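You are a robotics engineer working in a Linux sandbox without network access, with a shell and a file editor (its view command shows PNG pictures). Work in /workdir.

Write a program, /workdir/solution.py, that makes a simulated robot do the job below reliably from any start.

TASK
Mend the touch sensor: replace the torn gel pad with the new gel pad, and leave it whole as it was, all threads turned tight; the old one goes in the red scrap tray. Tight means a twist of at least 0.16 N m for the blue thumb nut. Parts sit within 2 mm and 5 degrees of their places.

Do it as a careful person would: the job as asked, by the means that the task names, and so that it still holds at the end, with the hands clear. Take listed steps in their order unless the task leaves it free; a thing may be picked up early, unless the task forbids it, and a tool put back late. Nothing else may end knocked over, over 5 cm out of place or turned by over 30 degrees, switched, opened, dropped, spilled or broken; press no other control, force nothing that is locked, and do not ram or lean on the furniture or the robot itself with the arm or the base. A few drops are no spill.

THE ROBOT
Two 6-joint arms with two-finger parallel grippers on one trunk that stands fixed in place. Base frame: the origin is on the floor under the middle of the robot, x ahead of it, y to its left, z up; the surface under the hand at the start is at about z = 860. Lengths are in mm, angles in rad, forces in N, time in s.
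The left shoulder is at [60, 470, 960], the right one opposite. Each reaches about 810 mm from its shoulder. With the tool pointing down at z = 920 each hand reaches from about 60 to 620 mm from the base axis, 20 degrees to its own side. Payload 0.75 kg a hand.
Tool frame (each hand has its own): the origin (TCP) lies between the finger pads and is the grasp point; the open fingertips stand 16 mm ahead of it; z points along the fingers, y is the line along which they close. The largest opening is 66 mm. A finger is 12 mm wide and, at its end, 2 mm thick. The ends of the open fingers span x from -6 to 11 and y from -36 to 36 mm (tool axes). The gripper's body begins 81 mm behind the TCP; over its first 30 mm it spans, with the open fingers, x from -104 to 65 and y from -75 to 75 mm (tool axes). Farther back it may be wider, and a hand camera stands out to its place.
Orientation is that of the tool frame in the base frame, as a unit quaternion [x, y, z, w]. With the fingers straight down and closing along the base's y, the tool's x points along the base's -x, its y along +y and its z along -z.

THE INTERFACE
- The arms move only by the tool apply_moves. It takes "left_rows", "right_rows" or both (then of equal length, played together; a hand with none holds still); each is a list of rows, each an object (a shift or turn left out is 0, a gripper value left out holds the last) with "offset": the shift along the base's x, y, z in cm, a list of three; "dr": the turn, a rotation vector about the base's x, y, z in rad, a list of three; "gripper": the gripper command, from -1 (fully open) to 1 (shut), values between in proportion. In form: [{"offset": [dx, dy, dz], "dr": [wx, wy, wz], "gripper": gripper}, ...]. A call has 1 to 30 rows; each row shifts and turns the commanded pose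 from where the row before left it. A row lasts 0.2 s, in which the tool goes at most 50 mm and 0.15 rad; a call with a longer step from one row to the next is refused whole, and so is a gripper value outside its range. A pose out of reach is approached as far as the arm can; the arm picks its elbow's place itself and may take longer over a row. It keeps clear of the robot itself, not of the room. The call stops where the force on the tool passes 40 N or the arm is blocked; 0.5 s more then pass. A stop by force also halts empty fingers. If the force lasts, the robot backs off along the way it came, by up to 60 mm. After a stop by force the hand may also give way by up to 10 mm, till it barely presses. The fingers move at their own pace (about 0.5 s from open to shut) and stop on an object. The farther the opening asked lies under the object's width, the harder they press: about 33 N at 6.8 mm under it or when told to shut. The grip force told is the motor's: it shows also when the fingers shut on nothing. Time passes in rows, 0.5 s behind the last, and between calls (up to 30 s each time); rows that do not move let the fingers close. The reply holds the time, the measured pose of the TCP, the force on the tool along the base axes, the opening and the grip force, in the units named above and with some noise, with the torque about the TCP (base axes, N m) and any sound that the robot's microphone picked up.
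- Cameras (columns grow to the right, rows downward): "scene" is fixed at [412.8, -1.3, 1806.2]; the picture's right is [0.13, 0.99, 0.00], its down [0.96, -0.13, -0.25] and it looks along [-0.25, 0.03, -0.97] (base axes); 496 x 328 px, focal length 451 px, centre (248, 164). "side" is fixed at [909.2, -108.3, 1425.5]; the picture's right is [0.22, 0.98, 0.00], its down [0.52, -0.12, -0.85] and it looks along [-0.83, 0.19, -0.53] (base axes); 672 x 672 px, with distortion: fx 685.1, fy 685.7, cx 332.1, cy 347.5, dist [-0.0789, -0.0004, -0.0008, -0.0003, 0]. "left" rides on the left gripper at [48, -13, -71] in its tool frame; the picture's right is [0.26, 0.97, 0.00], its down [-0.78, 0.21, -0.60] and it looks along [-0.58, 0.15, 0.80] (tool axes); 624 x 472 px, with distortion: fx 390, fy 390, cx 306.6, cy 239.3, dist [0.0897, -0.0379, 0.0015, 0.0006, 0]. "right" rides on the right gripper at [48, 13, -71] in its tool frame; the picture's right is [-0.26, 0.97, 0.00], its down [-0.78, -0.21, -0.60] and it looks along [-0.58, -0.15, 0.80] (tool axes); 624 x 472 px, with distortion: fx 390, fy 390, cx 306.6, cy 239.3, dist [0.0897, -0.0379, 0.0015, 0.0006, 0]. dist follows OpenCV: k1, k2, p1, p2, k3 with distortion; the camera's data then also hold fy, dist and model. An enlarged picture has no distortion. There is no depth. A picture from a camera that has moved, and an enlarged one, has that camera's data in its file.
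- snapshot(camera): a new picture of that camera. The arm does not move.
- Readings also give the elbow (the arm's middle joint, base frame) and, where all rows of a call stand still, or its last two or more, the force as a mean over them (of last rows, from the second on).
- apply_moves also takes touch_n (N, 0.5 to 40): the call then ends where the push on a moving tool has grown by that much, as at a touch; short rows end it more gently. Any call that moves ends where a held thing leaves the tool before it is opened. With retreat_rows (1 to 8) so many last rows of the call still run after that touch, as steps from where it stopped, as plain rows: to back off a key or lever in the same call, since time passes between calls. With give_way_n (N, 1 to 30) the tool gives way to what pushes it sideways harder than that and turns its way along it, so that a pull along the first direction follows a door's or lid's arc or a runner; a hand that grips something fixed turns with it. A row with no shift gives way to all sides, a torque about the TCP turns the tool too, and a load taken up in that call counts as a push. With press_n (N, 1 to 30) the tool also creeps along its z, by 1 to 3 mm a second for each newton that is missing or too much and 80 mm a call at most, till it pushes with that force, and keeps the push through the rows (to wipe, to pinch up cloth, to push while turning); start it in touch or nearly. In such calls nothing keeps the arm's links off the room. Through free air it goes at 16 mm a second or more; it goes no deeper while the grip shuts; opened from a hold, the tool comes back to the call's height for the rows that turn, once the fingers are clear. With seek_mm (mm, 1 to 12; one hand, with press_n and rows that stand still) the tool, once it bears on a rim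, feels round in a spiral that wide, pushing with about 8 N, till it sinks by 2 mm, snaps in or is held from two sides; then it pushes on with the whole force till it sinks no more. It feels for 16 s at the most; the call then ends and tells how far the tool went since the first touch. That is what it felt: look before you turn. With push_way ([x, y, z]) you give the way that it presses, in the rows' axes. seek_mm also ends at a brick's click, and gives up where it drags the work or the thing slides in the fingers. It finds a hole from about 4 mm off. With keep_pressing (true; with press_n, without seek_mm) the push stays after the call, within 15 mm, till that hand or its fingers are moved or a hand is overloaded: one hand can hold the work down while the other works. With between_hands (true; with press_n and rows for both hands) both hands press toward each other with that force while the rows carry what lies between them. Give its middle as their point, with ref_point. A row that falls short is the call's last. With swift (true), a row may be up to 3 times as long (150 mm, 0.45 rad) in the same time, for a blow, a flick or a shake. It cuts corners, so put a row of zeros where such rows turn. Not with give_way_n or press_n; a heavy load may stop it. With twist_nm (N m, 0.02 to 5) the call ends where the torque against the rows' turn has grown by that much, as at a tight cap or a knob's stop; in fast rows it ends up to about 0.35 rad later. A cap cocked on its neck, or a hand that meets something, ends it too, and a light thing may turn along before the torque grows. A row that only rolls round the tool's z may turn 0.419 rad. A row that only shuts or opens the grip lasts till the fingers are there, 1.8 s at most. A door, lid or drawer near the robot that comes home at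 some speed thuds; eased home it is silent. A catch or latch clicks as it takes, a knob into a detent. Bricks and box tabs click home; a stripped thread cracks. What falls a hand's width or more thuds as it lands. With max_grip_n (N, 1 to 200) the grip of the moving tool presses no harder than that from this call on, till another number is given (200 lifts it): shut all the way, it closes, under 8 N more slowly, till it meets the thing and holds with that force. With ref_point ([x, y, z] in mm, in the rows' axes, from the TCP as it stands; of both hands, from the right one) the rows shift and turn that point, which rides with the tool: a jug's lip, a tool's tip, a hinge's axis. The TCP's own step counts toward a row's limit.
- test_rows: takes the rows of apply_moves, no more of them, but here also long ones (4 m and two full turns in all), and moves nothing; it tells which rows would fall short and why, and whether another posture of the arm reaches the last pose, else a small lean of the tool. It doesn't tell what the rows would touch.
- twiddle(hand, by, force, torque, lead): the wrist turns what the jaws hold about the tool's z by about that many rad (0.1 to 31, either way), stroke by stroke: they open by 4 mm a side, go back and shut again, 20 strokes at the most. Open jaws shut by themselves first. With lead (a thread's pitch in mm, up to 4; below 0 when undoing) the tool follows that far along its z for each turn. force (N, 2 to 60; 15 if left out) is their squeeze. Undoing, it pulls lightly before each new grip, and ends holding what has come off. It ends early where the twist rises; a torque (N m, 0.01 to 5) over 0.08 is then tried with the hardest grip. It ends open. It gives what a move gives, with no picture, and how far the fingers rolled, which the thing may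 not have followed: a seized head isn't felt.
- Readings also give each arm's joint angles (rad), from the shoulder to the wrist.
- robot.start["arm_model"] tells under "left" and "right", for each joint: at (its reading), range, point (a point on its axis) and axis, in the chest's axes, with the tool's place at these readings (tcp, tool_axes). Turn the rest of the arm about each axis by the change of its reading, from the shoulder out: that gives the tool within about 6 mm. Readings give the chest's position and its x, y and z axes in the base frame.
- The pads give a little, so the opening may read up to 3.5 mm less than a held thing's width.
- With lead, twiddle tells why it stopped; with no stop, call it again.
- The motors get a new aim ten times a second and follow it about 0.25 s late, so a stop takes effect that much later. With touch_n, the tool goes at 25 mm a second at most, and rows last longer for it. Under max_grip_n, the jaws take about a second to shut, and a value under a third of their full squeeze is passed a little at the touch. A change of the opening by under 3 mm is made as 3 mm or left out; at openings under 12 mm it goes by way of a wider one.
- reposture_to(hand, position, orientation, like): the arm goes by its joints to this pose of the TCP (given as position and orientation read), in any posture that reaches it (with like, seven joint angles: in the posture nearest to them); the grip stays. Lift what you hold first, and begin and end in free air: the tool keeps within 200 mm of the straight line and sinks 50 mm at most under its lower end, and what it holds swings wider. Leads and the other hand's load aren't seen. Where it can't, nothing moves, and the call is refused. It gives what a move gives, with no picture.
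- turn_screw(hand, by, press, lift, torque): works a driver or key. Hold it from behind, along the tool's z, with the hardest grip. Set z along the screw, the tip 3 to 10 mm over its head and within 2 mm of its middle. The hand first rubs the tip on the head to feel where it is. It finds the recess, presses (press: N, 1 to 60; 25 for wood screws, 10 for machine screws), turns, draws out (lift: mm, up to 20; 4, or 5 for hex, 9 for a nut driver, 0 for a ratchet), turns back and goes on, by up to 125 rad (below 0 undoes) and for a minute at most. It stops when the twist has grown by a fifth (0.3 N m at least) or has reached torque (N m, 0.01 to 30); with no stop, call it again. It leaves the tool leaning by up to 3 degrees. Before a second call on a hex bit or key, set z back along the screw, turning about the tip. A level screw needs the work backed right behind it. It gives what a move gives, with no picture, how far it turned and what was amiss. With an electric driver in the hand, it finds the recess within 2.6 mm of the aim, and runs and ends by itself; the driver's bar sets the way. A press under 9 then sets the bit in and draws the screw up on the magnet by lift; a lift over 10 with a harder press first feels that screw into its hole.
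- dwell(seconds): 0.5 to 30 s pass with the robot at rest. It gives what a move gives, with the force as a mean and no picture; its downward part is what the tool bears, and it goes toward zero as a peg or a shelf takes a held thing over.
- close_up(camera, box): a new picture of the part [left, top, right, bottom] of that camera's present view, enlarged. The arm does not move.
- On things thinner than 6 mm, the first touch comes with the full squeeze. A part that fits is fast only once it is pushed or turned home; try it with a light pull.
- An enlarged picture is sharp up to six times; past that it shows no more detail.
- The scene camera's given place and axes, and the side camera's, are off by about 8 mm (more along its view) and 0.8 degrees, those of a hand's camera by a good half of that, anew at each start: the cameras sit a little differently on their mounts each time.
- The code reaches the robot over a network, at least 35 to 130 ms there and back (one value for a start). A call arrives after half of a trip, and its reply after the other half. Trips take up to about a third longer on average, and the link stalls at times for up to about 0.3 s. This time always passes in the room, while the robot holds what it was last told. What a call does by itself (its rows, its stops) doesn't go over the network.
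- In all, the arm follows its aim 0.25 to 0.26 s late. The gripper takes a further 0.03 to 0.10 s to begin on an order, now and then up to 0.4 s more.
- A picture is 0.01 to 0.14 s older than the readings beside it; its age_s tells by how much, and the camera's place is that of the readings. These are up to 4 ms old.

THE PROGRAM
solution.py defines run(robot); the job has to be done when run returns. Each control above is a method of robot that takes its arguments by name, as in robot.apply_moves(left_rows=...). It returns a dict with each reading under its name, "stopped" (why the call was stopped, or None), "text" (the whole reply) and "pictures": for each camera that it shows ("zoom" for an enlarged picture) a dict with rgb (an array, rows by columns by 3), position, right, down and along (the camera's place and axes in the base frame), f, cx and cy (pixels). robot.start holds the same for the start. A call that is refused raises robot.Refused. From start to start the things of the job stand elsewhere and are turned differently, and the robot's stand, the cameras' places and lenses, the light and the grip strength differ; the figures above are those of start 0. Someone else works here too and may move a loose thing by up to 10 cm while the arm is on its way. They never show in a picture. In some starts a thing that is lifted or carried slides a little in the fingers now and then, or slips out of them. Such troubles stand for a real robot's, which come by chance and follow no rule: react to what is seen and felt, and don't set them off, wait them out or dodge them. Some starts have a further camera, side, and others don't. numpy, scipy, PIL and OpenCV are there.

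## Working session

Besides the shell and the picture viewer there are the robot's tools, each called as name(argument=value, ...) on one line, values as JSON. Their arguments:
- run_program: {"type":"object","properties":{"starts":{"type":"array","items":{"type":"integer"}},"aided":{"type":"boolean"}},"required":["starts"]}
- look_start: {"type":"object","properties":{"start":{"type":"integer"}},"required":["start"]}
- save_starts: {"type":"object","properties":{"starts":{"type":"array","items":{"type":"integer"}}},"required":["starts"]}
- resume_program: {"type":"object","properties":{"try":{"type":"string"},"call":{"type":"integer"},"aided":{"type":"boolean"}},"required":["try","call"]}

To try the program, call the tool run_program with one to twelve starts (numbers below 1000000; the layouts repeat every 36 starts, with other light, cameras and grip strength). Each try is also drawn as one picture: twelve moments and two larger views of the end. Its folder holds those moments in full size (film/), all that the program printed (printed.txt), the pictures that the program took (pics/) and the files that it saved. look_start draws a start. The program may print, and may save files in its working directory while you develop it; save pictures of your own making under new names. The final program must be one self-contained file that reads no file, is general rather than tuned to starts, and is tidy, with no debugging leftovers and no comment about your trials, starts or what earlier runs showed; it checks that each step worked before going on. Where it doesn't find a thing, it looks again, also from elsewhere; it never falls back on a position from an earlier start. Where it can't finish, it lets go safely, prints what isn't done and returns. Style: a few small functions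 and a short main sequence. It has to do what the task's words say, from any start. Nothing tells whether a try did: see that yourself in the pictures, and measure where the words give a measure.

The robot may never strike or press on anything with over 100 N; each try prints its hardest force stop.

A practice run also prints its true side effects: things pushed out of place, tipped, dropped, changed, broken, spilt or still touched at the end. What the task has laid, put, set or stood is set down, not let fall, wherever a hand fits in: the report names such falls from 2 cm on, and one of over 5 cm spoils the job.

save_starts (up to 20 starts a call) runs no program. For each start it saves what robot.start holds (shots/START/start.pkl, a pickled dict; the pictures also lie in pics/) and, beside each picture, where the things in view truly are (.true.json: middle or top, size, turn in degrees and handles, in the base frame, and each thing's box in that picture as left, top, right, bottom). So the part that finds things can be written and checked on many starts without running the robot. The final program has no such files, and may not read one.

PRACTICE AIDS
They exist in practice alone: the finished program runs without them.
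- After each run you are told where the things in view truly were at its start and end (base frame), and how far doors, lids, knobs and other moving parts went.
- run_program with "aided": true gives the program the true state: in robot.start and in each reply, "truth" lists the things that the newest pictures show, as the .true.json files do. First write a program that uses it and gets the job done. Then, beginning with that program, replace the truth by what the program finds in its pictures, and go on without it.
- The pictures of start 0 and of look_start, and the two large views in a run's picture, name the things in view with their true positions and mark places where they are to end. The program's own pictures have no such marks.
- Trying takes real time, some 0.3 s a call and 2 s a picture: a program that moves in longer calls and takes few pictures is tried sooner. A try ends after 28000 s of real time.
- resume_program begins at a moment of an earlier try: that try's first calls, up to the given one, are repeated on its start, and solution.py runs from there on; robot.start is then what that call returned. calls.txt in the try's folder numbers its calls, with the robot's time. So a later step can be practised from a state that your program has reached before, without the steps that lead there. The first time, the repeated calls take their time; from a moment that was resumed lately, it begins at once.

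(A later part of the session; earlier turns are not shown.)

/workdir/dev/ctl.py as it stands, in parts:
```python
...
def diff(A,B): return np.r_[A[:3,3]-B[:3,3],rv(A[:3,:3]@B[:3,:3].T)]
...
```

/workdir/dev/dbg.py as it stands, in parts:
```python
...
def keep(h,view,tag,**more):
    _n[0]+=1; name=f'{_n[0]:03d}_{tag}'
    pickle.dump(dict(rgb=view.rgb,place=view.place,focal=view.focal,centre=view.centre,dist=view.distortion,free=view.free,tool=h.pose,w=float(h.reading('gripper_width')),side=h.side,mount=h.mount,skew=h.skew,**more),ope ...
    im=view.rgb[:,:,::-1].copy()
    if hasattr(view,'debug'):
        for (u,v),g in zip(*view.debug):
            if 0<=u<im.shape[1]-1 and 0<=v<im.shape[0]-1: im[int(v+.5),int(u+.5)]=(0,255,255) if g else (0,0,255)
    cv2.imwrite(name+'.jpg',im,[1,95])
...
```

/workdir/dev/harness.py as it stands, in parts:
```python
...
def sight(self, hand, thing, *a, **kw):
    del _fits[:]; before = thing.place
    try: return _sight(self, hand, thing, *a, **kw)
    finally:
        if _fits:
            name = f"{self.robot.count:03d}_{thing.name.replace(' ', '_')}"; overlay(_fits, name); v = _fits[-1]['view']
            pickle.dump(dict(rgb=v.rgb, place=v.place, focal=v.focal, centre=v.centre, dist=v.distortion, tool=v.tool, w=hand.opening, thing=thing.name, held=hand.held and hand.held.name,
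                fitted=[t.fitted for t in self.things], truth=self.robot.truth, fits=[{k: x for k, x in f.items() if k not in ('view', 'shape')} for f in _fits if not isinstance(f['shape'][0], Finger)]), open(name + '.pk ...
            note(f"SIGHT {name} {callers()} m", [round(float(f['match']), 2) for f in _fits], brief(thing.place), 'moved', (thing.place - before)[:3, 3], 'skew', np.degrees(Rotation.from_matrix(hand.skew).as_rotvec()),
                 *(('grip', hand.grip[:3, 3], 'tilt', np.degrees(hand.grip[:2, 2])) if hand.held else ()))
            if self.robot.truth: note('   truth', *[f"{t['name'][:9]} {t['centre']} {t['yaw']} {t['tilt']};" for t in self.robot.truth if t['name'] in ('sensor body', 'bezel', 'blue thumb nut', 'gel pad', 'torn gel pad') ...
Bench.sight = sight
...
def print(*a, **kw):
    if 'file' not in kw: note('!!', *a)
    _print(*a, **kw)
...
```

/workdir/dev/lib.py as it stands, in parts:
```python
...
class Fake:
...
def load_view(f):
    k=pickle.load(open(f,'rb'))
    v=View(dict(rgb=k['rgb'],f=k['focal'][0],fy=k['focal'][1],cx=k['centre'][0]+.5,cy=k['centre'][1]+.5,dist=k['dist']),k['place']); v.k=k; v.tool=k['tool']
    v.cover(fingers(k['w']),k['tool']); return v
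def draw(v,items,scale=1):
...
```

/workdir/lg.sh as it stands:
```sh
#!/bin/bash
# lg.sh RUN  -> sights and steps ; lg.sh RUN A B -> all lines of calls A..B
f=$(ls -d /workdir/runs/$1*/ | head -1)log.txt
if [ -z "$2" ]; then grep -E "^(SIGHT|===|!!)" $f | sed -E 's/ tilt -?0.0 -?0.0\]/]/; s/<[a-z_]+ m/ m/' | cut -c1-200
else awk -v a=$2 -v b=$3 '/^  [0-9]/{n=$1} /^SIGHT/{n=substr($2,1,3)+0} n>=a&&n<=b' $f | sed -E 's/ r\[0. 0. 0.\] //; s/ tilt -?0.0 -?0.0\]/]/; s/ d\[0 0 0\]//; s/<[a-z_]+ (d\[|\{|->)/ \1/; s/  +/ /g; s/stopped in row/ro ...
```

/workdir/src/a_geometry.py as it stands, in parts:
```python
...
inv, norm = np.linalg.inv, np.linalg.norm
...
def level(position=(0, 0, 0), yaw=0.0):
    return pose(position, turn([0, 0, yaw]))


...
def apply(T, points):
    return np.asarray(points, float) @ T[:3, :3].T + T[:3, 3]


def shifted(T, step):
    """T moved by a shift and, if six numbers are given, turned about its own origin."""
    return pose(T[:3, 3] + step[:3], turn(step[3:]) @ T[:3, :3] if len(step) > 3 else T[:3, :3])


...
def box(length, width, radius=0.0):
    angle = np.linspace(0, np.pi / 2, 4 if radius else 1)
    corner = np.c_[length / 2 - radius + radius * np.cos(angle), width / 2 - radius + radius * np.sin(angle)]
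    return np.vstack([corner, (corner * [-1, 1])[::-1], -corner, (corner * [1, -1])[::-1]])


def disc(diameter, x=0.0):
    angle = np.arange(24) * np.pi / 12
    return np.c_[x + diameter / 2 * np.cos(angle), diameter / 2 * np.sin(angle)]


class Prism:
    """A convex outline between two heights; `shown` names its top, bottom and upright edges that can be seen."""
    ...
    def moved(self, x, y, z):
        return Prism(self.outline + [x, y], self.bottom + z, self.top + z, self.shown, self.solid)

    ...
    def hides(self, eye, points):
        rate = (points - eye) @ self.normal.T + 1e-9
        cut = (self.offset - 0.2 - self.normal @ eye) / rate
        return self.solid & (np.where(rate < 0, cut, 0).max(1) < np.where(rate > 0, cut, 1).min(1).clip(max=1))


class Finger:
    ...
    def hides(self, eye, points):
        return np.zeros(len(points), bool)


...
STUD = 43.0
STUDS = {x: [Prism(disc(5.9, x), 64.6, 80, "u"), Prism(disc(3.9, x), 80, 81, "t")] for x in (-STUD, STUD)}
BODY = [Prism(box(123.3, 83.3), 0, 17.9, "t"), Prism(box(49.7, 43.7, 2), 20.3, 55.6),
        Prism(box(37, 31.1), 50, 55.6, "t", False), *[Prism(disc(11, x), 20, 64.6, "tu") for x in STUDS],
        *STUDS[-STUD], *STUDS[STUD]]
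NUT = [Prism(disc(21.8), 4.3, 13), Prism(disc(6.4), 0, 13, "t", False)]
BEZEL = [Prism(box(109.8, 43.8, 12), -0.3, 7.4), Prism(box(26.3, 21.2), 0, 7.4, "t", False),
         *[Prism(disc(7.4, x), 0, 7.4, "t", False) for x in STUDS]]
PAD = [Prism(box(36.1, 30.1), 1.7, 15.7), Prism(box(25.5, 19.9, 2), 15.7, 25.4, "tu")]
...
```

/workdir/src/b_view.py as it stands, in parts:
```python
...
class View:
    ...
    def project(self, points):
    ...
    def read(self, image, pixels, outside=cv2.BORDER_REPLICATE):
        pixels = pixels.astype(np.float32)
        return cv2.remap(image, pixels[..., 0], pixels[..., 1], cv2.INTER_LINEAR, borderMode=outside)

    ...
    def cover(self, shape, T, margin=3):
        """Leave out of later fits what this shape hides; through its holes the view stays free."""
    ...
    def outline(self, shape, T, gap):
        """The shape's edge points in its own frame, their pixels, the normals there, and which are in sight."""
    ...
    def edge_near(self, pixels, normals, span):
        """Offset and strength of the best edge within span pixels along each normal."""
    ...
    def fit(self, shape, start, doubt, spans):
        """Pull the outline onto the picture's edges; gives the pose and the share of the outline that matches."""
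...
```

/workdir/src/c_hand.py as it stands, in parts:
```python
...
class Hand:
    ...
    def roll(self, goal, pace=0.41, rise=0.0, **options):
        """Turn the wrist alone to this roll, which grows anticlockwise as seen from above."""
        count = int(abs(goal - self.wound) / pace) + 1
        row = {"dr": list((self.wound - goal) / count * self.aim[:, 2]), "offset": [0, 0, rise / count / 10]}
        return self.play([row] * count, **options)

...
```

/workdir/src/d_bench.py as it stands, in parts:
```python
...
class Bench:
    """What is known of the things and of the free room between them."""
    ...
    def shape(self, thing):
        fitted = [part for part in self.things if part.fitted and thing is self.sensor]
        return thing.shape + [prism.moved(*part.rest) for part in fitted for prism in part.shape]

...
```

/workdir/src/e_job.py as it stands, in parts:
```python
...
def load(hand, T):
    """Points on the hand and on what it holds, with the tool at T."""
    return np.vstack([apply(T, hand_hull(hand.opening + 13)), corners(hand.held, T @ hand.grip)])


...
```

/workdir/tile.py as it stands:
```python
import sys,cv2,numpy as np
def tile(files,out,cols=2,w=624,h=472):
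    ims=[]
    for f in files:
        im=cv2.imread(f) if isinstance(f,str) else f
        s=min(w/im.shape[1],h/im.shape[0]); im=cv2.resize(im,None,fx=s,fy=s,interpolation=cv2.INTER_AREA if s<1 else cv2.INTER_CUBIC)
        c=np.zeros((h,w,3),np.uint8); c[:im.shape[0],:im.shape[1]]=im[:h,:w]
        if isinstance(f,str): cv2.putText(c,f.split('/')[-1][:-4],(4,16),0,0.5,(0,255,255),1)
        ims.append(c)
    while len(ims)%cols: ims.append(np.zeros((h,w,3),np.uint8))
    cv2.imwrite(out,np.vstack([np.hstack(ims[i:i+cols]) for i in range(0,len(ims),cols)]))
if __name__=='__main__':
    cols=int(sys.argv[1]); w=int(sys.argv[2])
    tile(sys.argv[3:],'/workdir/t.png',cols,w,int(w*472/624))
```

View /workdir/t.png

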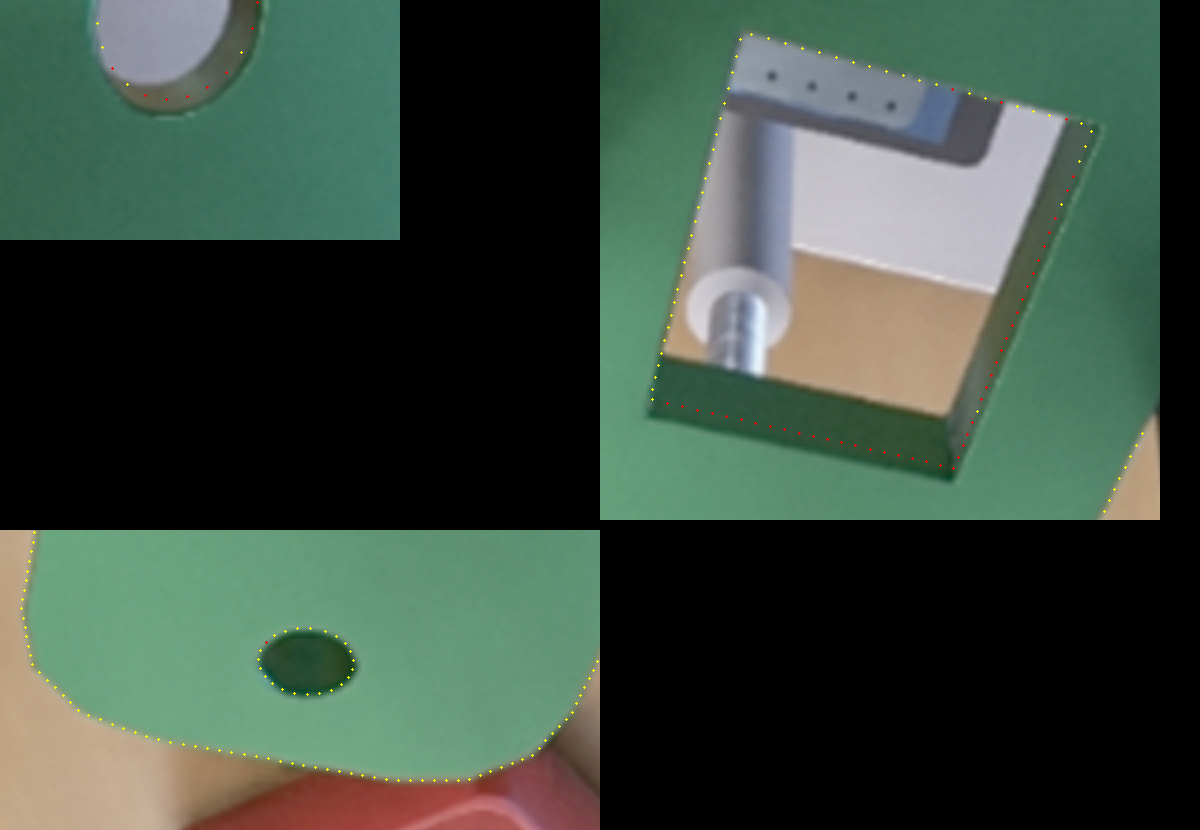

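```bash
cd /workdir; ls dev; ls runs/01[4-7]_start0/*.pkl | grep -v ck | wc -l; python3 - <<'E'
import pickle,glob
for f in sorted(glob.glob('/workdir/runs/01[3-7]_start0/[0-9]*.pkl')):
    k=pickle.load(open(f,'rb'))
    print(f.split('/')[-2][:3],f.split('/')[-1][:-4],k['held'],''.join(str(int(x)) for x in k['fitted']),int(k['tool'][2,3]-876),'T' if k['truth'] else '',end=' ; ')
E
```

```text
a2.py
a3.py
c1.py
c2.py
core.py
ctl.py
d1.py
d2.py
dbg.py
dims.py
e1.py
e2.py
e3.py
e4.py
e5.py
e6.py
e7.py
e8.py
e9.py
f1.py
harness.py
lib.py
mounts.pkl
off.py
roll.pkl
s1.py
s2.py
s3.py
s4.py
shapes.py
v1.py
v2.py
v3.py
v4.py
v5.py
v6.py
v7.py
vis.py
x_loosen.py
x_zoom.py
xlib.py
101Traceback (most recent call last):
  File "<stdin>", line 4, in <module>
KeyError: 'held'
```

```bash
cd /workdir; python3 - <<'E'
import pickle,glob
for f in sorted(glob.glob('/workdir/runs/01[4-7]_start0/[0-9]*.pkl')):
    k=pickle.load(open(f,'rb'))
    print(f.split('/')[-2][:3],f.split('/')[-1][:-4][:7],(k['held'] or '')[:3],''.join(str(int(x)) for x in k['fitted'][2:]),int(k['tool'][2,3]-876),'T' if k['truth'] else '',end='; ')
E
cat > dev/s4.py <<'E'
exec(open('/workdir/dev/lib.py').read())
b=Bench(Fake(0)); ims=[]
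for f,box_ in (('014_start0/%s',None),):
    pass
v=load_view(sys.argv[1]); f=v.k['fits']
for t,x in zip(b.things,v.k['fitted']): t.fitted=x
th=[t for t in b.things if t.name==v.k['thing']][0]
if v.k['held']: v.cover([t for t in b.things if t.name==v.k['held']][0].shape,f[0]['T'])
v.rgb=np.clip(255*(v.rgb/255.)**.7,0,255).astype(np.uint8)
x0,y0,x1,y1,s=map(int,sys.argv[2:7])
im=draw(v,[(b.shape(th),f[-1]['T'])],s)
cv2.imwrite('t.png',im[y0*s:y1*s,x0*s:x1*s])
E
ls runs/015_start0/*sensor.pkl
```

```text
014 008_sen  11110 131 T; 014 011_sen  11110 132 T; 014 014_sen  11110 99 T; 014 063_nut  10110 39 T; 014 067_sen  10110 138 T; 014 070_sen  10110 103 T; 014 120_nut  10010 37 T; 014 124_sen  10010 138 T; 014 128_sen  10010 90 T; 014 148_bez  00010 24 T; 014 152_sen  00010 138 T; 014 156_sen  00010 93 T; 014 173_tor  00000 36 T; 014 180_tor  00000 128 T; 014 184_tor  00000 49 T; 014 186_tor  00000 36 T; 014 198_tra tor 00000 142 T; 014 206_tor  00000 46 T; 015 212_new  00000 130 T; 015 216_new  00000 44 T; 015 228_sen new 00000 140 T; 015 232_sen new 00000 98 T; 015 237_sen new 00000 81 T; 015 243_sen new 00000 67 T; 015 249_sen  00001 85 T; 015 254_bez  00001 134 T; 015 258_bez  00001 29 T; 015 269_sen bez 00001 140 T; 015 277_sen bez 00001 132 T; 015 281_sen bez 00001 113 T; 015 287_sen bez 00001 124 T; 015 296_sen bez 00001 133 T; 015 305_sen bez 00001 132 T; 015 309_sen bez 00001 111 T; 016 254_bez  00001 134 T; 016 258_bez  00001 32 T; 016 269_sen bez 00001 140 T; 016 273_sen bez 00001 111 T; 016 279_sen bez 00001 94 T; 016 285_sen bez 00001 81 T; 016 297_sen bez 00001 133 T; 016 301_sen bez 00001 113 T; 016 309_sen bez 00001 93 T; 016 320_sen bez 00001 81 T; 016 332_sen bez 00001 134 T; 016 336_sen bez 00001 113 T; 016 344_sen bez 00001 93 T; 016 349_sen bez 00001 83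 T; 016 361_sen bez 00001 132 T; 016 365_sen bez 00001 112 T; 016 370_sen bez 00001 95 T; 016 376_sen bez 00001 80 T; 016 388_sen  10001 95 T; 016 392_nut  10001 135 T; 016 396_nut  10001 25 T; 016 407_sen nut 10001 140 T; 016 410_sen nut 10001 114 T; 016 416_sen nut 10001 98 T; 016 420_sen nut 10001 91 T; 016 457_nut  11001 131 T; 016 461_nut  11001 32 T; 016 472_sen nut 11001 141 T; 016 474_sen nut 11001 114 T; 016 479_sen nut 11001 98 T; 016 487_sen nut 11001 88 T; 017 254_bez  00001 134 ; 017 258_bez  00001 27 ; 017 269_sen bez 00001 140 ; 017 273_sen bez 00001 112 ; 017 278_sen bez 00001 94 ; 017 291_sen bez 00001 128 ; 017 295_sen bez 00001 113 ; 017 302_sen bez 00001 91 ; 017 313_sen  10001 90 ; 017 317_nut  10001 139 ; 017 321_nut  10001 23 ; 017 333_sen nut 10001 140 ; 017 336_sen nut 10001 114 ; 017 339_sen nut 10001 97 ; 017 353_nut  11001 129 ; 017 357_nut  11001 34 ; 017 368_sen nut 11001 143 ; 017 370_sen nut 11001 115 ; 017 375_sen nut 11001 100 ; 017 394_sen  11101 135 ; 017 397_sen  11101 110 ; 017 429_sen  11101 125 ; 017 432_sen  11101 105 ; 017 475_sen  11101 136 ; 017 478_sen  11101 103 ; 017 497_sen  11101 125 ; 017 500_sen  11101 104 ; 017 520_sen  11101 134 ; 017 523_sen  11101 100 ; 017 541_sen  11101 131 ; 017 544_sen  11101 100 ; 017 563_sen  11101 129 ; 017 565_sen  11101 135 ; 017 568_sen  11101 105 ; 017 596_sen  11101 140 ; 017 599_sen  11101 100 ; runs/015_start0/228_sensor.pkl
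runs/015_start0/232_sensor.pkl
runs/015_start0/237_sensor.pkl
runs/015_start0/243_sensor.pkl
runs/015_start0/249_sensor.pkl
runs/015_start0/269_sensor.pkl
runs/015_start0/277_sensor.pkl
runs/015_start0/281_sensor.pkl
runs/015_start0/287_sensor.pkl
runs/015_start0/296_sensor.pkl
runs/015_start0/305_sensor.pkl
runs/015_start0/309_sensor.pkl
```

```bash
cd /workdir; python3 dev/s4.py runs/015_start0/249_sensor.pkl 170 0 500 330 3
```

```text
(no output)
```

View /workdir/t.png

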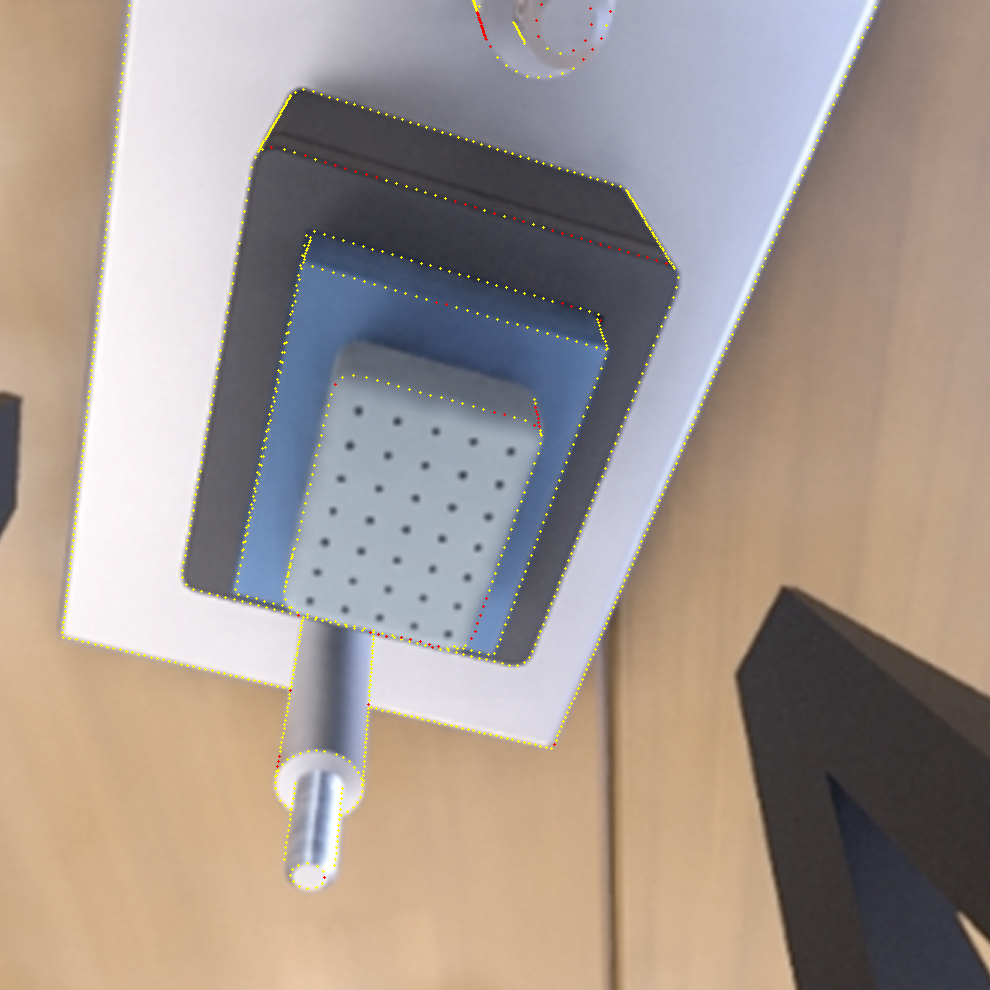

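```bash
cd /workdir; cat > dev/ba.py <<'E'
exec(open('/workdir/dev/lib.py').read())
b=Bench(Fake(0))
def samples(shape,ref):
    out=[]
    for p,r in zip(shape,ref):
        L=np.diff(r.run); n=np.maximum(1,np.round(L/1.0).astype(int)); side=np.repeat(np.arange(len(n)),n); fr=np.concatenate([(np.arange(k)+.5)/k for k in n])
        xy=p.outline[side]+(np.roll(p.outline,-1,0)-p.outline)[side]*fr[:,None]
        m=max(1,int(r.top-r.bottom)); zf=(np.arange(m)+.5)/m
        t=np.c_[xy,np.full(len(xy),p.top),p.way[side]]; bo=np.c_[xy,np.full(len(xy),p.bottom),p.way[side]]
        vi=np.repeat(np.arange(len(n)),m); u=np.c_[p.outline[vi],np.tile(p.bottom+zf*(p.top-p.bottom),len(n)),np.tile([0,0,1],(len(vi),1))]
        out.append((t,bo,u,side,vi))
    return out
def pick(shape,S,eye):
    masks=[]
    for p,(t,bo,u,side,vi) in zip(shape,S):
        facing=(p.normal@eye>p.offset)[:-2]
        masks+= [np.full(len(t),'t' in p.shown), facing[side]&('b' in p.shown), (facing!=np.roll(facing,1))[vi]&('u' in p.shown)]
    return np.concatenate(masks)
def flat(S): return np.vstack([a for s in S for a in s[:3]])
def bundle(make,P,obs,sd,rounds=(3,3,2,2,2,2)):
    names=list(P); x=np.array([P[k] for k in names],float); x0=x.copy(); ref=make(**P)
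    prior=np.diag([1/sd.get(k,1.0)**2 for k in names])
    for span in rounds:
        shape=make(**dict(zip(names,x))); S=samples(shape,ref); R=flat(S)
        D=[(flat(samples(make(**dict(zip(names,x+.01*e))),ref))[:,:3]-R[:,:3])/.01 for e in np.eye(len(x))]
        H=prior.copy(); g=-prior@(x-x0); keep=[]; res=[]
        for o in obs:
            v,T=o['v'],o['T']; eye=apply(inv(T),v.place[:3,3]); m=pick(shape,S,eye)
            m&=~np.any([p.hides(eye,R[:,:3]) for p in shape+o.get('extra',[])],0)
            pix=v.project(apply(T,R[:,:3])); m&=v.read(v.free,pix[None],cv2.BORDER_CONSTANT)[0]>0
            pts,pix=R[m,:3],pix[m]; w=v.project(apply(T,pts+.1*R[m,3:]))-pix; sc=norm(w,axis=1); n=w[:,::-1]*[-1,1]/(sc[:,None]+1e-9)
            off,st=v.edge_near(pix,n,span+1); W=((st-.03)/.08).clip(0,1)/(1+(off/(span/2.5))**2)**2*(sc/.3).clip(max=1)
            A=np.stack([((v.project(apply(shifted(T,d),pts))-pix)*n).sum(1)/d.sum() for d in np.diag([.01]*3+[1e-4]*3)],1)
            B=np.stack([((v.project(apply(T,pts+.01*d[m]))-pix)*n).sum(1)/.01 for d in D],1)
            W=W*o.get('w',1); AA=inv(A.T@(A*W[:,None])+np.diag([.05]*3+[1e3]*3)); AB=A.T@(B*W[:,None]); Ao=A.T@(W*off)
            H+=B.T@(B*W[:,None])-AB.T@AA@AB; g+=B.T@(W*off)-AB.T@AA@Ao; keep.append((AA,AB,Ao)); res.append([np.mean((abs(off)<.5)[st>.06]),np.mean((abs(off)<1)[st>.06])])
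        dx=np.linalg.solve(H,g); x+=dx
        for o,(AA,AB,Ao) in zip(obs,keep): o['T']=shifted(o['T'],AA@(Ao-AB@dx))
        print(span,np.round(np.mean(res,0)*100,1))
    print({k:(round(a,2),round(s,2)) for k,a,s in zip(names,x.tolist(),np.sqrt(np.diag(inv(H))).tolist())})
    return dict(zip(names,x))
FILES=sorted(glob.glob('/workdir/runs/01[4-7]_start0/[0-9]*.pkl'))
E
cat > dev/ba1.py <<'E'
exec(open('/workdir/dev/ba.py').read())
obs=[]
for f in FILES:
    k=pickle.load(open(f,'rb'))
    if k['held']=='bezel' and k['fits'][0]['match']>.6: obs.append(dict(v=load_view(f),T=k['fits'][0]['T'],f=f,w=.2))
    elif k['thing']=='bezel': obs.append(dict(v=load_view(f),T=k['fits'][-1]['T'],f=f))
    elif k['thing']=='sensor' and k['fitted'][2] and not k['held'] and k['fits'][-1]['match']>.7:
        ex=[p.moved(0,0,-66) for p in STUDS[-STUD]+STUDS[STUD]]+[NUT[0].moved(x,0,8) for x,fi in zip(STUDS,k['fitted'][3:5]) if fi]
        if sum(k['fitted'][3:5])==0: obs.append(dict(v=load_view(f),T=k['fits'][-1]['T']@level((0,0,66)),f=f,extra=ex))
def make(L,W,r,b0,t0,l,w,t1,d):
    return [Prism(box(L,W,r),b0,t0),Prism(box(l,w),0,t1,'t',False),*[Prism(disc(d,x),0,8,'t',False) for x in STUDS]]
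T0=[o['T'] for o in obs]
P=bundle(make,dict(L=109.8,W=43.8,r=12,b0=0,t0=7.6,l=27,w=21.8,t1=8,d=7.4),obs,{},(5,4,3,3,2,2,2,2))
for o,T in zip(obs,T0):
    I=inv(o['v'].tool); print(o['f'][14:17],o['f'][25:28],(I@T)[:3,3],(I@o['T'])[:3,3],np.degrees((I@o['T'])[:2,2]),end=' |')
E
python3 dev/ba1.py
```

```text
5 [57.1 80.7]
4 [80.6 92.4]
3 [84.3 94.1]
3 [84.9 95.1]
2 [86.  95.7]
2 [86.2 95.7]
2 [86.5 95.8]
2 [86.5 95.9]
{'L': (110.37, 0.16), 'W': (43.96, 0.05), 'r': (11.99, 0.08), 'b0': (-0.2, 0.19), 't0': (7.56, 0.07), 'l': (27.7, 0.04), 'w': (21.61, 0.03), 't1': (8.14, 0.06), 'd': (7.38, 0.04)}
014 124 [-25.3  -1.6  90.5] [-25.7  -1.6  91.5] [-1.5 -0.1] |014 128 [ 3.7 -1.9 42. ] [ 3.6 -1.9 42.5] [-0.4 -0.5] |014 148 [-3.9 -0.1 41.8] [-3.9 -0.1 42.4] [ 0.6 -0.3] |015 254 [-25.3   2.2 153.1] [-25.8   2.1 154.6] [ 1.3 -1.7] |015 258 [-0.9  0.5 46.5] [-0.3  0.5 46.9] [-0.5  0.8] |015 269 [ 1.3 -0.1 17.7] [ 1.5 -0.1 18.2] [-0.1  1. ] |015 277 [ 1.3 -0.2 17.5] [ 1.5 -0.1 18.2] [-0.2  1.1] |015 281 [ 1.8 -0.1 17.9] [ 1.4 -0.1 18.4] [0.1 0.7] |015 287 [ 1.3 -0.2 17.6] [ 1.4 -0.1 18.1] [-0.3  1.5] |015 296 [ 1.5 -0.2 17.5] [ 1.5 -0.1 18.3] [-0.1  1. ] |015 305 [ 1.4 -0.2 17.5] [ 1.5 -0.  18.2] [-0.1  1.1] |015 309 [ 2.  -0.1 17.8] [ 1.5 -0.  18.3] [0.  0.6] |016 254 [-24.    0.7 153. ] [-24.5   0.6 154.6] [ 0.9 -1.3] |016 258 [-0.3  3.  49.3] [-0.3  3.1 49.9] [-0.9  0.3] |016 269 [ 1.  -0.2 17.6] [ 1.3 -0.1 18.1] [-0.4  0.8] |016 273 [ 1.5 -0.1 17.9] [ 1.  -0.  18.4] [-0.2  0.4] |016 279 [ 1.1 -0.1 18. ] [ 1.1 -0.1 18.4] [-0.3  0.6] |016 285 [ 1.3 -0.1 17.9] [ 0.9 -0.  18.4] [-0.4  0.6] |016 297 [ 1.  -0.1 17.3] [ 1.2 -0.  17.9] [-0.1  0.2] |016 301 [ 1.6 -0.  17.6] [ 1.1  0.  18.1] [ 0.1 -0.1] |016 309 [ 1.1 -0.  17.7] [ 1.1 -0.  18.1] [-0.1  0.3] |016 320 [ 1.2 -0.1 17.7] [ 0.9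 -0.  18.1] [-0.2  0.4] |016 332 [ 1.  -0.1 16.8] [ 1.2 -0.  17.4] [0.9 0.1] |016 336 [ 1.   0.  17.2] [ 1.   0.1 17.6] [ 1.1 -0.1] |016 344 [ 1.1 -0.  17.2] [ 1.1  0.  17.6] [1.  0.1] |016 349 [ 1.4 -0.  17.1] [ 1.1  0.  17.6] [0.9 0.3] |016 361 [ 1.  -0.  16.5] [ 1.1  0.  17.1] [ 2. -0.] |016 365 [ 0.9  0.  16.9] [ 0.9  0.1 17.3] [ 2.2 -0.3] |016 370 [ 1.  -0.  16.9] [ 1.   0.  17.3] [ 2.1 -0. ] |016 376 [ 1.1 -0.  16.9] [ 1.   0.  17.3] [2.1 0.3] |016 388 [ 0.2  1.  47.1] [ 0.3  0.9 47.4] [ 2.4 -0.5] |017 254 [-24.6   0.9 152.7] [-26.1  -0.1 155.7] [13.  -2.8] |017 258 [-0.8  1.2 45.4] [-0.3  1.3 45.7] [-0.4  0.3] |017 269 [ 1.7 -0.2 17.3] [ 2.4  0.2 17.9] [0.2 0.2] |017 273 [ 2.6 -0.1 17.7] [ 2.2 -0.  18.1] [0.4 0.5] |017 278 [ 2.2 -0.1 17.7] [ 2.2 -0.1 18.1] [0.3 0.9] |017 291 [ 3.1 -0.1 17. ] [ 2.4 -0.1 17.7] [0.2 0.7] |017 295 [ 2.7 -0.1 17.5] [ 2.2  0.  17.9] [0.3 0.4] |017 302 [ 3.  -0.1 17.4] [ 2.3 -0.1 17.9] [0.4 0.7] |017 313 [ 0.6  1.5 42.2] [ 1.   0.7 42.2] [0.9 0.8] |
```

```bash
cd /workdir; python3 - <<'E'
import re
p='/workdir/src/a_geometry.py'; s=open(p).read()
s=s.replace("BEZEL = [Prism(box(109.8, 43.8, 12), -0.3, 7.4), Prism(box(26.3, 21.2), 0, 7.4, \"t\", False),\n         *[Prism(disc(7.4, x), 0, 7.4, \"t\", False) for x in STUDS]]",
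"BEZEL = [Prism(box(110.2, 43.9, 12), -0.2, 7.5), Prism(box(27.6, 21.6), 0, 8.1, \"t\", False),\n         *[Prism(disc(7.4, x), 0, 8, \"t\", False) for x in STUDS]]")
open(p,'w').write(s)
E
cat > dev/ba2.py <<'E'
exec(open('/workdir/dev/ba.py').read())
obs=[]
for f in FILES:
    k=pickle.load(open(f,'rb'))
    if k['thing']!='sensor' or k['fits'][-1]['match']<.7 or k['held']=='bezel': continue
    v=load_view(f); T=k['fits'][-1]['T']
    for t,x in zip(b.things,k['fitted']): t.fitted=x
    if k['held']: v.cover([t for t in b.things if t.name==k['held']][0].shape,k['fits'][0]['T'])
    ex=[p for p in b.shape(b.sensor)[len(BODY):]]
    ex=[Prism(p.outline*1+np.sign(p.outline-p.outline.mean(0))*.9,p.bottom,p.top+(6 if p.top>80 else .3)) for p in ex if p.solid]
    obs.append(dict(v=v,T=T,f=f,extra=ex,w=.25 if k['fitted'][3] else 1))
def make(L,W,z,hl,hw,hr,hb,ht,pd,pt,sd_,td,tz):
    st=[p for x in STUDS for p in (Prism(disc(sd_,x),pt,tz-1,'u'),Prism(disc(td,x),tz-1,tz,'t'))]
    return [Prism(box(L,W),0,z,'t'),Prism(box(hl,hw,hr),hb,ht),*[Prism(disc(pd,x),20,pt,'tu') for x in STUDS],*st]
T0=[o['T'] for o in obs]; print(len(obs))
P=bundle(make,dict(L=123.3,W=83.3,z=17.9,hl=49.7,hw=43.7,hr=2,hb=20.3,ht=55.6,pd=11,pt=64.6,sd_=5.9,td=3.9,tz=81),obs,dict(L=2,W=2,z=2,tz=.3,hb=.3),(3,3,2,2,2,2))
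for o,T in zip(obs,T0): print(o['f'][14:17],o['f'][25:28],apply(inv(T)@o['T'],[0,0,75])-[0,0,75],end=' |')
E
python3 dev/ba2.py
cat > dev/s5.py <<'E'
exec(open('/workdir/dev/ba.py').read())
for f in FILES:
    k=pickle.load(open(f,'rb'))
    if k['thing']!='sensor' or not k['held'] or not k['truth'] or k['fits'][-1]['match']<.6: continue
    v=load_view(f); h=[t for t in b.things if t.name==k['held']][0]
    for t,x in zip(b.things,k['fitted']): t.fitted=x
    H,_=v.fit(h.shape,k['fits'][0]['T'],np.repeat([5,.03],3),(5,3,2)); v.cover(h.shape,H)
    S,m=v.fit(b.shape(b.sensor),k['fits'][-1]['T'],np.array([4,4,4,.012,.012,.06]),(3,2,2))
    nm={'bezel':'bezel','new pad':'gel pad','nut':'blue thumb nut'}[k['held']]
    ts=[t for t in k['truth'] if t['name']=='sensor body']; th=sorted([t for t in k['truth'] if t['name']==nm],key=lambda t:-t['centre'][2])
    if not ts or not th: continue
    half={'bezel':4,'new pad':13,'nut':6.5}[k['held']]
    TS=level([*ts[0]['centre'][:2],860],np.radians(ts[0]['yaw'])); 
    if TS[:3,0]@S[:3,0]<0: TS=TS@level(yaw=np.pi)
    true=apply(inv(TS),th[0]['centre']); est=apply(inv(S)@H,[0,0,half])
    print(f[14:17],f[25:28],k['held'],'true',true,'err',est-true,'tilt',np.degrees(S[:2,2]),'cam side',np.round(apply(inv(S),v.place[:3,3])-est)[:2])
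E
python3 dev/s5.py
```

```text
44
3 [49.1 65.8]
3 [73.6 85.1]
2 [85.4 93.5]
2 [89.9 95.3]
2 [90.5 95.5]
2 [91.  95.9]
{'L': (123.54, 0.14), 'W': (83.26, 0.1), 'z': (17.88, 0.22), 'hl': (49.38, 0.05), 'hw': (43.65, 0.05), 'hr': (1.68, 0.07), 'hb': (19.9, 0.23), 'ht': (56.11, 0.21), 'pd': (11.05, 0.06), 'pt': (64.81, 0.23), 'sd_': (6.02, 0.05), 'td': (4.04, 0.04), 'tz': (81.34, 0.21)}
014 008 [0.  0.3 0.5] |014 011 [-0.1  0.3  0.6] |014 014 [-0.1  0.2  0.4] |014 067 [0.1 0.7 0.2] |014 070 [1.1 0.8 0.4] |014 124 [-0.2  0.5 -0.1] |014 128 [-0.1  0.3 -0.2] |014 152 [-0.2  0.  -0.2] |014 156 [-0.  -0.  -0.1] |015 228 [-0.   0.1 -0.3] |015 232 [ 0.1  0.1 -0.2] |015 237 [ 0.1  0.  -0.2] |015 243 [ 0.   0.  -0.2] |015 249 [-0.  -0.1 -0. ] |016 388 [-0.2 -0.9  0.2] |016 407 [ 0.3 -0.1  1.3] |016 410 [-0.4 -0.8 -0.8] |016 416 [-0.7 -0.9 -1. ] |016 420 [-0.7 -0.9 -1. ] |016 472 [-0.2 -0.2 -0.5] |016 474 [-0.3  0.2 -0.1] |016 479 [-0.2  0.2 -0.5] |016 487 [ 0.4 -0.2 -0.2] |017 313 [-0.1 -0.2  0.2] |017 333 [-0.3 -0.3  1.7] |017 336 [ 0.1 -0.1 -0.3] |017 339 [-0.7 -0.8 -0.9] |017 368 [-0.6  0.4  0.6] |017 394 [0.4 0.9 0.7] |017 397 [-0.5  0.6  0.3] |017 429 [-1.   0.9  0.9] |017 432 [-0.5  0.9  0.9] |017 475 [0.9 0.2 0.1] |017 478 [-0.6  0.6  1.5] |017 497 [ 0.3 -0.1  1. ] |017 520 [0.3 0.7 0.7] |017 523 [-0.4  0.7  0.9] |017 541 [0.3 0.8 0.8] |017 544 [-0.4  0.6  0.6] |017 563 [0.9 1.5 1.7] |017 565 [-0.3  0.3  0.4] |017 568 [0.1 0.3 0.8] |017 596 [-0.5  0.1  0.3] |017 599 [-1.   1.2  1.5] |015 228 new pad true [  2.2  27.6 144. ] err [-0.2  0.3 -0.4] tilt [ 0.6 -0. ] cam side [-12.  52.]
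015 232 new pad true [ -2.8  -1.1 102. ] err [ 0.9 -0.3 -0.4] tilt [-0.9 -0.2] cam side [51. 14.]
015 237 new pad true [-2.2  0.2 85. ] err [0.3 0.3 0.5] tilt [0.1 0.1] cam side [50. 15.]
015 243 new pad true [-1.3  0.6 71. ] err [ 0.1 -0.3  0.4] tilt [0.  0.1] cam side [50. 13.]
015 277 bezel true [  7.6  27.6 136. ] err [-0.8 -0.1 -0.7] tilt [0.5 0.8] cam side [-17.  50.]
015 305 bezel true [  8.7  24.8 136. ] err [-0.7 -0.5 -0.5] tilt [-0.1 -0. ] cam side [-15.  49.]
016 269 bezel true [ 35.4  22.2 144. ] err [-0.6 -0.2  0.3] tilt [0.6 0.2] cam side [-14.  52.]
016 273 bezel true [ -1.9  -0.7 116. ] err [0.2 0.5 1.3] tilt [ 0.2 -0.1] cam side [51. 16.]
016 279 bezel true [-2.2  0.2 99. ] err [2.1 0.1 0.7] tilt [-0.5 -0.8] cam side [51. 13.]
016 285 bezel true [-4.5  0.4 86. ] err [ 1.9 -0.5  1.3] tilt [-0.2 -0. ] cam side [51. 14.]
016 297 bezel true [ 31.8  26.1 137. ] err [-0.9  0.2 -0.1] tilt [0.5 0.7] cam side [-14.  50.]
016 301 bezel true [ -2.8  -1.1 118. ] err [0.1 0.8 1. ] tilt [0.1 0.1] cam side [51. 15.]
016 309 bezel true [-3.2 -0.1 98. ] err [2.4 0.2 0.3] tilt [-0.5 -0.8] cam side [51. 12.]
016 320 bezel true [-4.5  0.4 86. ] err [ 2.  -0.3  1.6] tilt [-0.2 -0.2] cam side [51. 13.]
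016 332 bezel true [ 30.6  23.5 139. ] err [-1.   0.5 -0.3] tilt [0.4 1. ] cam side [-14.  51.]
016 336 bezel true [ -1.3   0.6 118. ] err [ 0.4 -0.   0.4] tilt [-0.1  0. ] cam side [50. 15.]
016 344 bezel true [-2.2  0.2 98. ] err [ 1.8 -0.   0.1] tilt [-0.7 -0.9] cam side [50. 11.]
016 349 bezel true [-4.5  0.4 87. ] err [2.3 0.  2.4] tilt [0.4 0.5] cam side [47. 13.]
016 361 bezel true [ 30.8  25.8 137. ] err [-0.3 -0.1  0.4] tilt [0.3 0.5] cam side [-14.  51.]
016 365 bezel true [ -3.2  -0.1 117. ] err [0.2 0.3 0.8] tilt [0. 0.] cam side [48. 14.]
016 370 bezel true [ -2.2   0.2 100. ] err [ 1.  -0.2  1.4] tilt [ 0.2 -0. ] cam side [46. 12.]
016 376 bezel true [-2.2  0.2 85. ] err [-0.4 -0.9  0.7] tilt [-0.4  0.7] cam side [46. 11.]
016 407 nut true [ 36.6  24.7 144. ] err [-1.1 -1.1  0.6] tilt [ 0.3 -0.1] cam side [-13.  53.]
016 410 nut true [-44.2   3.4 118. ] err [-0.5 -1.9 -1.2] tilt [-0.1  0.7] cam side [-15.  51.]
016 416 nut true [-42.9   2.8 102. ] err [-0.2 -2.3 -1.2] tilt [-0.1 -0.2] cam side [-14.  50.]
016 420 nut true [-41.6   2.3  95. ] err [-0.6 -2.3 -1.4] tilt [-0.3 -0.6] cam side [-13.  51.]
016 472 nut true [ 40.   23.7 146. ] err [-0.5 -0.7 -1.6] tilt [ 0.3 -1. ] cam side [-12.  54.]
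016 474 nut true [ 40.1   2.2 119. ] err [-0.3 -1.2 -1.5] tilt [-0.1 -0.1] cam side [-12.  54.]
016 479 nut true [ 43.6   1.5 103. ] err [ 0.1 -1.3 -1.4] tilt [ 0.  -0.2] cam side [-12.  55.]
016 487 nut true [42.7  1.1 92. ] err [-0.1 -0.9 -0.7] tilt [ 0. -0.] cam side [-13.  55.]
```

```bash
cd /workdir; ./lg.sh 016 272 388 170 | grep -vE "^ [0-9]+ t[0-9]+ r " | grep -E "SIGHT|truth|offer|touch" | sed -E 's/ f\[.*//; s/blue thum[^;]*;//g; s/(torn gel|gel pad)[^;]*;//g; s/moved [^]]*]//' | head -75
```

```text
SIGHT 273_sensor offer<offer<fit m [0.83, 0.98] [324.3 57.4 -3.5 yaw 65.7]  skew [-3.8 -0.3 0. ] grip [ 1.5 -0.1 17.9] tilt [ 0.2 -0.1]
 truth sensor bo [321.0, 60.0, 900.0] -111.0 0;  bezel [321.0, 58.0, 976.0] -111.0 1;  blue
 274 t380 l offer<offer d[0. 0. 0.] r[1.7 0.9 0.1] -> p[323.7 58.4 107.7] z[2.7 2.9] q-0.94
 275 t381 l glide<offer d[ 0.1 -1.7 -6.2] -> p[323.5 56.5 104.3] z[2.7 3. ] q-0.94
 276 t382 l glide<offer d[ 0.2 -0.4 -4.5] -> p[324.4 54.9 101.7] z[3. 2.5] q-0.94
 277 t382 l glide<offer d[-0.4 0.8 -4. ] -> p[323.9 55.9 97.1] z[2.9 2.7] q-0.94
 278 t383 l glide<offer d[-0.1 0.1 -1.7] -> p[323.7 56. 94.8] z[2.8 2.8] q-0.94
SIGHT 279_sensor offer<offer<fit m [0.84, 0.8] [323.5 55.3 -3.4 yaw 65.6]  skew [-4.4 -0.7 -0. ] grip [ 1.1 -0.1 18. ] tilt [-0.3 0.1]
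 truth sensor bo [321.0, 60.0, 900.0] -111.0 0;  bezel [320.0, 58.0, 959.0] -111.0 2;  blue
 280 t384 l offer<offer d[0. 0. 0.] r[-0.1 -0.5 0.1] -> p[323.7 55.8 92.5] z[2.9 2.6] q-0.94
 281 t385 l glide<offer d[-0.4 -1. -4.5] -> p[322.9 55.4 88.2] z[3.1 2.6] q-0.94
 282 t386 l glide<offer d[ 0.2 -0.8 -4. ] -> p[323.4 54.2 87.9] z[3.3 2.3] q-0.94
 283 t386 l glide<offer d[-0.2 0.1 -4. ] -> p[323.4 53.7 83.8] z[3.2 2.2] q-0.93
 284 t387 l glide<offer d[-0.2 0.4 -0.3] -> p[323. 54.3 81.9] z[3.1 2.3] q-0.93
SIGHT 285_sensor offer<offer<fit m [0.85, 0.77] [323.5 55.9 -4.0 yaw 65.6]  skew [-4.6 -0.7 0. ] grip [ 1.3 -0.1 17.9] tilt [-0.1 0.3]
 truth sensor bo [321.0, 60.0, 900.0] -111.0 0;  bezel [319.0, 56.0, 946.0] -111.0 1;  blue
 287 t388 l touch_down<fit d[ 0. 0. -35.9]{'touch_n': 5} -> p[322.4 55.6 81.5] z[3.2 2.5] q-0.93
 288 t390 l touch_down<fit d[ 0. 0. -35.5]{'touch_n': 5} -> p[322.4 55.7 81.5] z[3.2 2.6] q-0.93
 289 t391 l touch_down<fit d[ 0. 0. -35.5]{'touch_n': 5} -> p[322.3 56.1 82. ] z[3.2 2.6] q-0.93
SIGHT 297_sensor look_over<offer<offer m [0.78, 0.89] [323.1 59.0 -1.4 yaw 65.6]  skew [-3.8 -0.3 0. ] grip [ 1. -0.1 17.3] tilt [-0.4 0.6]
 truth sensor bo [321.0, 60.0, 900.0] -111.0 0;  bezel [308.0, 99.0, 997.0] -22.0 0;  blue 
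SIGHT 301_sensor offer<offer<fit m [0.86, 0.93] [324.8 57.0 -3.2 yaw 65.7]  skew [-3.7 -0.3 0. ] grip [ 1.6 -0. 17.6] tilt [ 0.4 -0.4]
 truth sensor bo [321.0, 60.0, 900.0] -111.0 0;  bezel [321.0, 57.0, 978.0] -112.0 1;  blue
 302 t420 l offer<offer d[0. 0. 0.] r[1.7 1.1 0.5] -> p[322.3 56.1 108.5] z[2.6 2.7] q-0.95
 303 t421 l glide<offer d[ 1.3 -0.5 -6.6] -> p[323.5 54.3 106.1] z[2.8 2.6] q-0.95
 304 t421 l glide<offer d[ 0.5 0.8 -5.4] -> p[323.2 54.5 100.9] z[2.8 2.6] q-0.95
 305 t422 l glide<offer d[ 0.7 0.6 -4. ] -> p[323.2 54.6 97.1] z[2.7 2.6] q-0.95
 306 t423 l glide<offer d[ 0.7 0.6 -1.7] -> p[323.3 54.6 95.4] z[2.7 2.6] q-0.95
 307 t424 l glide<offer d[0.6 0.6 0. ] -> p[322.9 55.1 94. ] z[2.7 2.8] q-0.95
 308 t424 l glide<offer d[0.9 0.2 0. ] -> p[323.8 55.6 93.7] z[2.7 2.8] q-0.95
SIGHT 309_sensor offer<offer<fit m [0.85, 0.83] [323.7 55.5 -2.9 yaw 65.5]  skew [-4.5 -0.7 -0. ] grip [ 1.1 -0. 17.7] tilt [-0.1 -0.2]
 truth sensor bo [321.0, 60.0, 900.0] -111.0 0;  bezel [320.0, 57.0, 958.0] -111.0 1;  blue
 310 t425 l offer<offer d[0. 0. 0.] r[ 0.2 -0.5 -0.4] -> p[324.9 56.1 93.6] z[3. 3.] q-0.95
 311 t426 l glide<offer d[-1. -1.1 -4.9] -> p[325.9 54.9 91.7] z[3.1 2.8] q-0.95
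 312 t427 l glide<offer d[-1.7 -0.3 -4. ] -> p[325.2 54.9 87.5] z[3.1 2.8] q-0.95
 313 t428 l glide<offer d[-1.3 -0.3 -3.7] -> p[322.7 54.8 82.3] z[3. 2.8] q-0.95
 314 t428 l glide<offer d[ 0.5 -0.2 0. ] -> p[322.7 54.7 82.1] z[3. 2.8] q-0.95
 315 t429 l glide<offer d[ 0.5 -0.2 0. ] -> p[322.7 54.7 82.1] z[3. 2.8] q-0.95
 316 t430 l glide<offer d[ 0.5 -0.2 0. ] -> p[322.7 54.6 82.1] z[3. 2.8] q-0.95
 317 t431 l glide<offer d[ 0.5 -0.1 0. ] -> p[322.8 54.6 82.1] z[3. 2.8] q-0.95
 318 t432 l glide<offer d[ 0.4 -0.1 0. ] -> p[322.8 54.5 82. ] z[3. 2.8] q-0.95
 319 t432 l glide<offer d[0.4 0. 0. ] -> p[323. 54.3 82. ] z[3.1 2.8] q-0.95
SIGHT 320_sensor offer<offer<fit m [0.86, 0.74] [323.6 55.7 -3.8 yaw 65.5]  skew [-4.7 -0.8 -0. ] grip [ 1.2 -0.1 17.7] tilt [ 0.1 -0.1]
 truth sensor bo [321.0, 60.0, 900.0] -111.0 0;  bezel [319.0, 56.0, 946.0] -112.0 1;  blue
 322 t434 l touch_down<fit d[ 0. 0. -36.1]{'touch_n': 5} -> p[322.9 54.7 81.8] z[3. 3.] q-0.95
 323 t435 l touch_down<fit d[ 0. 0. -35.9]{'touch_n': 5} -> p[323.3 54.1 81.8] z[3.1 2.8] q-0.95
 324 t437 l touch_down<fit d[ 0. 0. -35.9]{'touch_n': 5} -> p[323.4 54.1 81.4] z[3. 2.9] q-0.95
SIGHT 332_sensor look_over<offer<offer m [0.82, 0.92] [323.2 59.0 -1.5 yaw 65.6]  skew [-3.8 -0.3 0. ] grip [ 1. -0.1 16.8] tilt [0.6 0.5]
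 truth sensor bo [321.0, 60.0, 900.0] -111.0 0;  bezel [310.0, 97.0, 999.0] -22.0 1;  blue 
SIGHT 336_sensor offer<offer<fit m [0.84, 0.94] [324.6 57.6 -2.5 yaw 65.7]  skew [-3.8 -0.2 0. ] grip [ 1. 0. 17.2] tilt [ 1.1 -0.6]
 truth sensor bo [321.0, 60.0, 900.0] -111.0 0;  bezel [320.0, 59.0, 978.0] -111.0 1;  blue
 337 t462 l offer<offer d[0. 0. 0.] r[ 1.5 1.1 -0.1] -> p[323.1 58.8 107.8] z[3.2 3.7] q-0.95
 338 t462 l glide<offer d[ 0.8 -1.7 -6. ] -> p[323.7 57.3 104. ] z[3.1 3.8] q-0.95
 339 t463 l glide<offer d[ 0.4 -0.7 -4.1] -> p[324.2 55.5 101.9] z[3.2 3.5] q-0.95
 340 t464 l glide<offer d[ 0. 0.6 -4. ] -> p[324.4 55.2 97.7] z[3.3 3.4] q-0.95
 341 t465 l glide<offer d[-0.1 0.8 -2. ] -> p[323.8 55. 96.1] z[3. 3.6] q-0.95
 342 t465 l glide<offer d[ 0.3 0.9 -0.4] -> p[323.5 55.6 94.1] z[2.9 3.7] q-0.95
 343 t466 l glide<offer d[0.5 0.5 0. ] -> p[323.4 55.8 93.6] z[2.9 3.7] q-0.95
SIGHT 344_sensor offer<offer<fit m [0.84, 0.82] [323.5 55.5 -2.5 yaw 65.6]  skew [-4.7 -0.7 0. ] grip [ 1.1 -0. 17.2] tilt [ 1. -0.3]
 truth sensor bo [321.0, 60.0, 900.0] -111.0 0;  bezel [320.0, 58.0, 958.0] -111.0 1;  blue
 345 t467 l offer<offer d[0. 0. 0.] r[ 0.5 -0.8 -0.1] -> p[325.8 57.2 94. ] z[3.9 4.1] q-0.95
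 346 t468 l glide<offer d[-2. -2.1 -5.2] -> p[324.4 54.7 90.8] z[4. 3.9] q-0.94
 347 t469 l glide<offer d[-1. -0.4 -4. ] -> p[322.4 54.5 86.8] z[4. 4.2] q-0.94
 348 t469 l glide<offer d[ 0.4 -0.3 -3.2] -> p[322.5 53.9 83.7] z[3.9 4. ] q-0.94
SIGHT 349_sensor offer<offer<fit m [0.84, 0.78] [323.4 55.4 -3.6 yaw 65.7]  skew [-4.3 -0.5 0. ] grip [ 1.4 -0. 17.1] tilt [ 1.2 -0.1]
 truth sensor bo [321.0, 60.0, 900.0] -111.0 0;  bezel [319.0, 56.0, 947.0] -111.0 1;  blue
 351 t471 l touch_down<fit d[ 0. 0. -38.2]{'touch_n': 5} -> p[321.8 54.7 81. ] z[3.9 4.1] q-0.94
 352 t473 l touch_down<fit d[ 0. 0. -35.5]{'touch_n': 5} -> p[322. 53.9 80.7] z[3.9 4. ] q-0.93
 353 t474 l touch_down<fit d[ 0. 0. -35.2]{'touch_n': 5} -> p[321.8 54. 80.7] z[3.9 4.1] q-0.93
SIGHT 361_sensor look_over<offer<offer m [0.84, 0.91] [323.3 59.0 -1.5 yaw 65.6]  skew [-3.8 -0.2 0. ] grip [ 1. -0. 16.5] tilt [1.7 0.4]
 truth sensor bo [321.0, 60.0, 900.0] -111.0 0;  bezel [308.0, 98.0, 997.0] -21.0 2;  blue 
SIGHT 365_sensor offer<offer<fit m [0.83, 0.92] [324.5 57.4 -2.7 yaw 65.8]  skew [-3.8 -0.2 0. ] grip [ 0.9 0. 16.9] tilt [ 2.3 -0.7]
 truth sensor bo [321.0, 60.0, 900.0] -111.0 0;  bezel [320.0, 57.0, 977.0] -112.0 1;  blue
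 366 t503 l offer<offer d[0. 0. 0.] r[1.4 1.1 0.5] -> p[322.5 56.4 107.9] z[3.6 4.6] q-0.95
 367 t504 l glide<offer d[ 1.1 -0.4 -6.4] -> p[323.8 54.3 105.2] z[3.6 4.4] q-0.95
```

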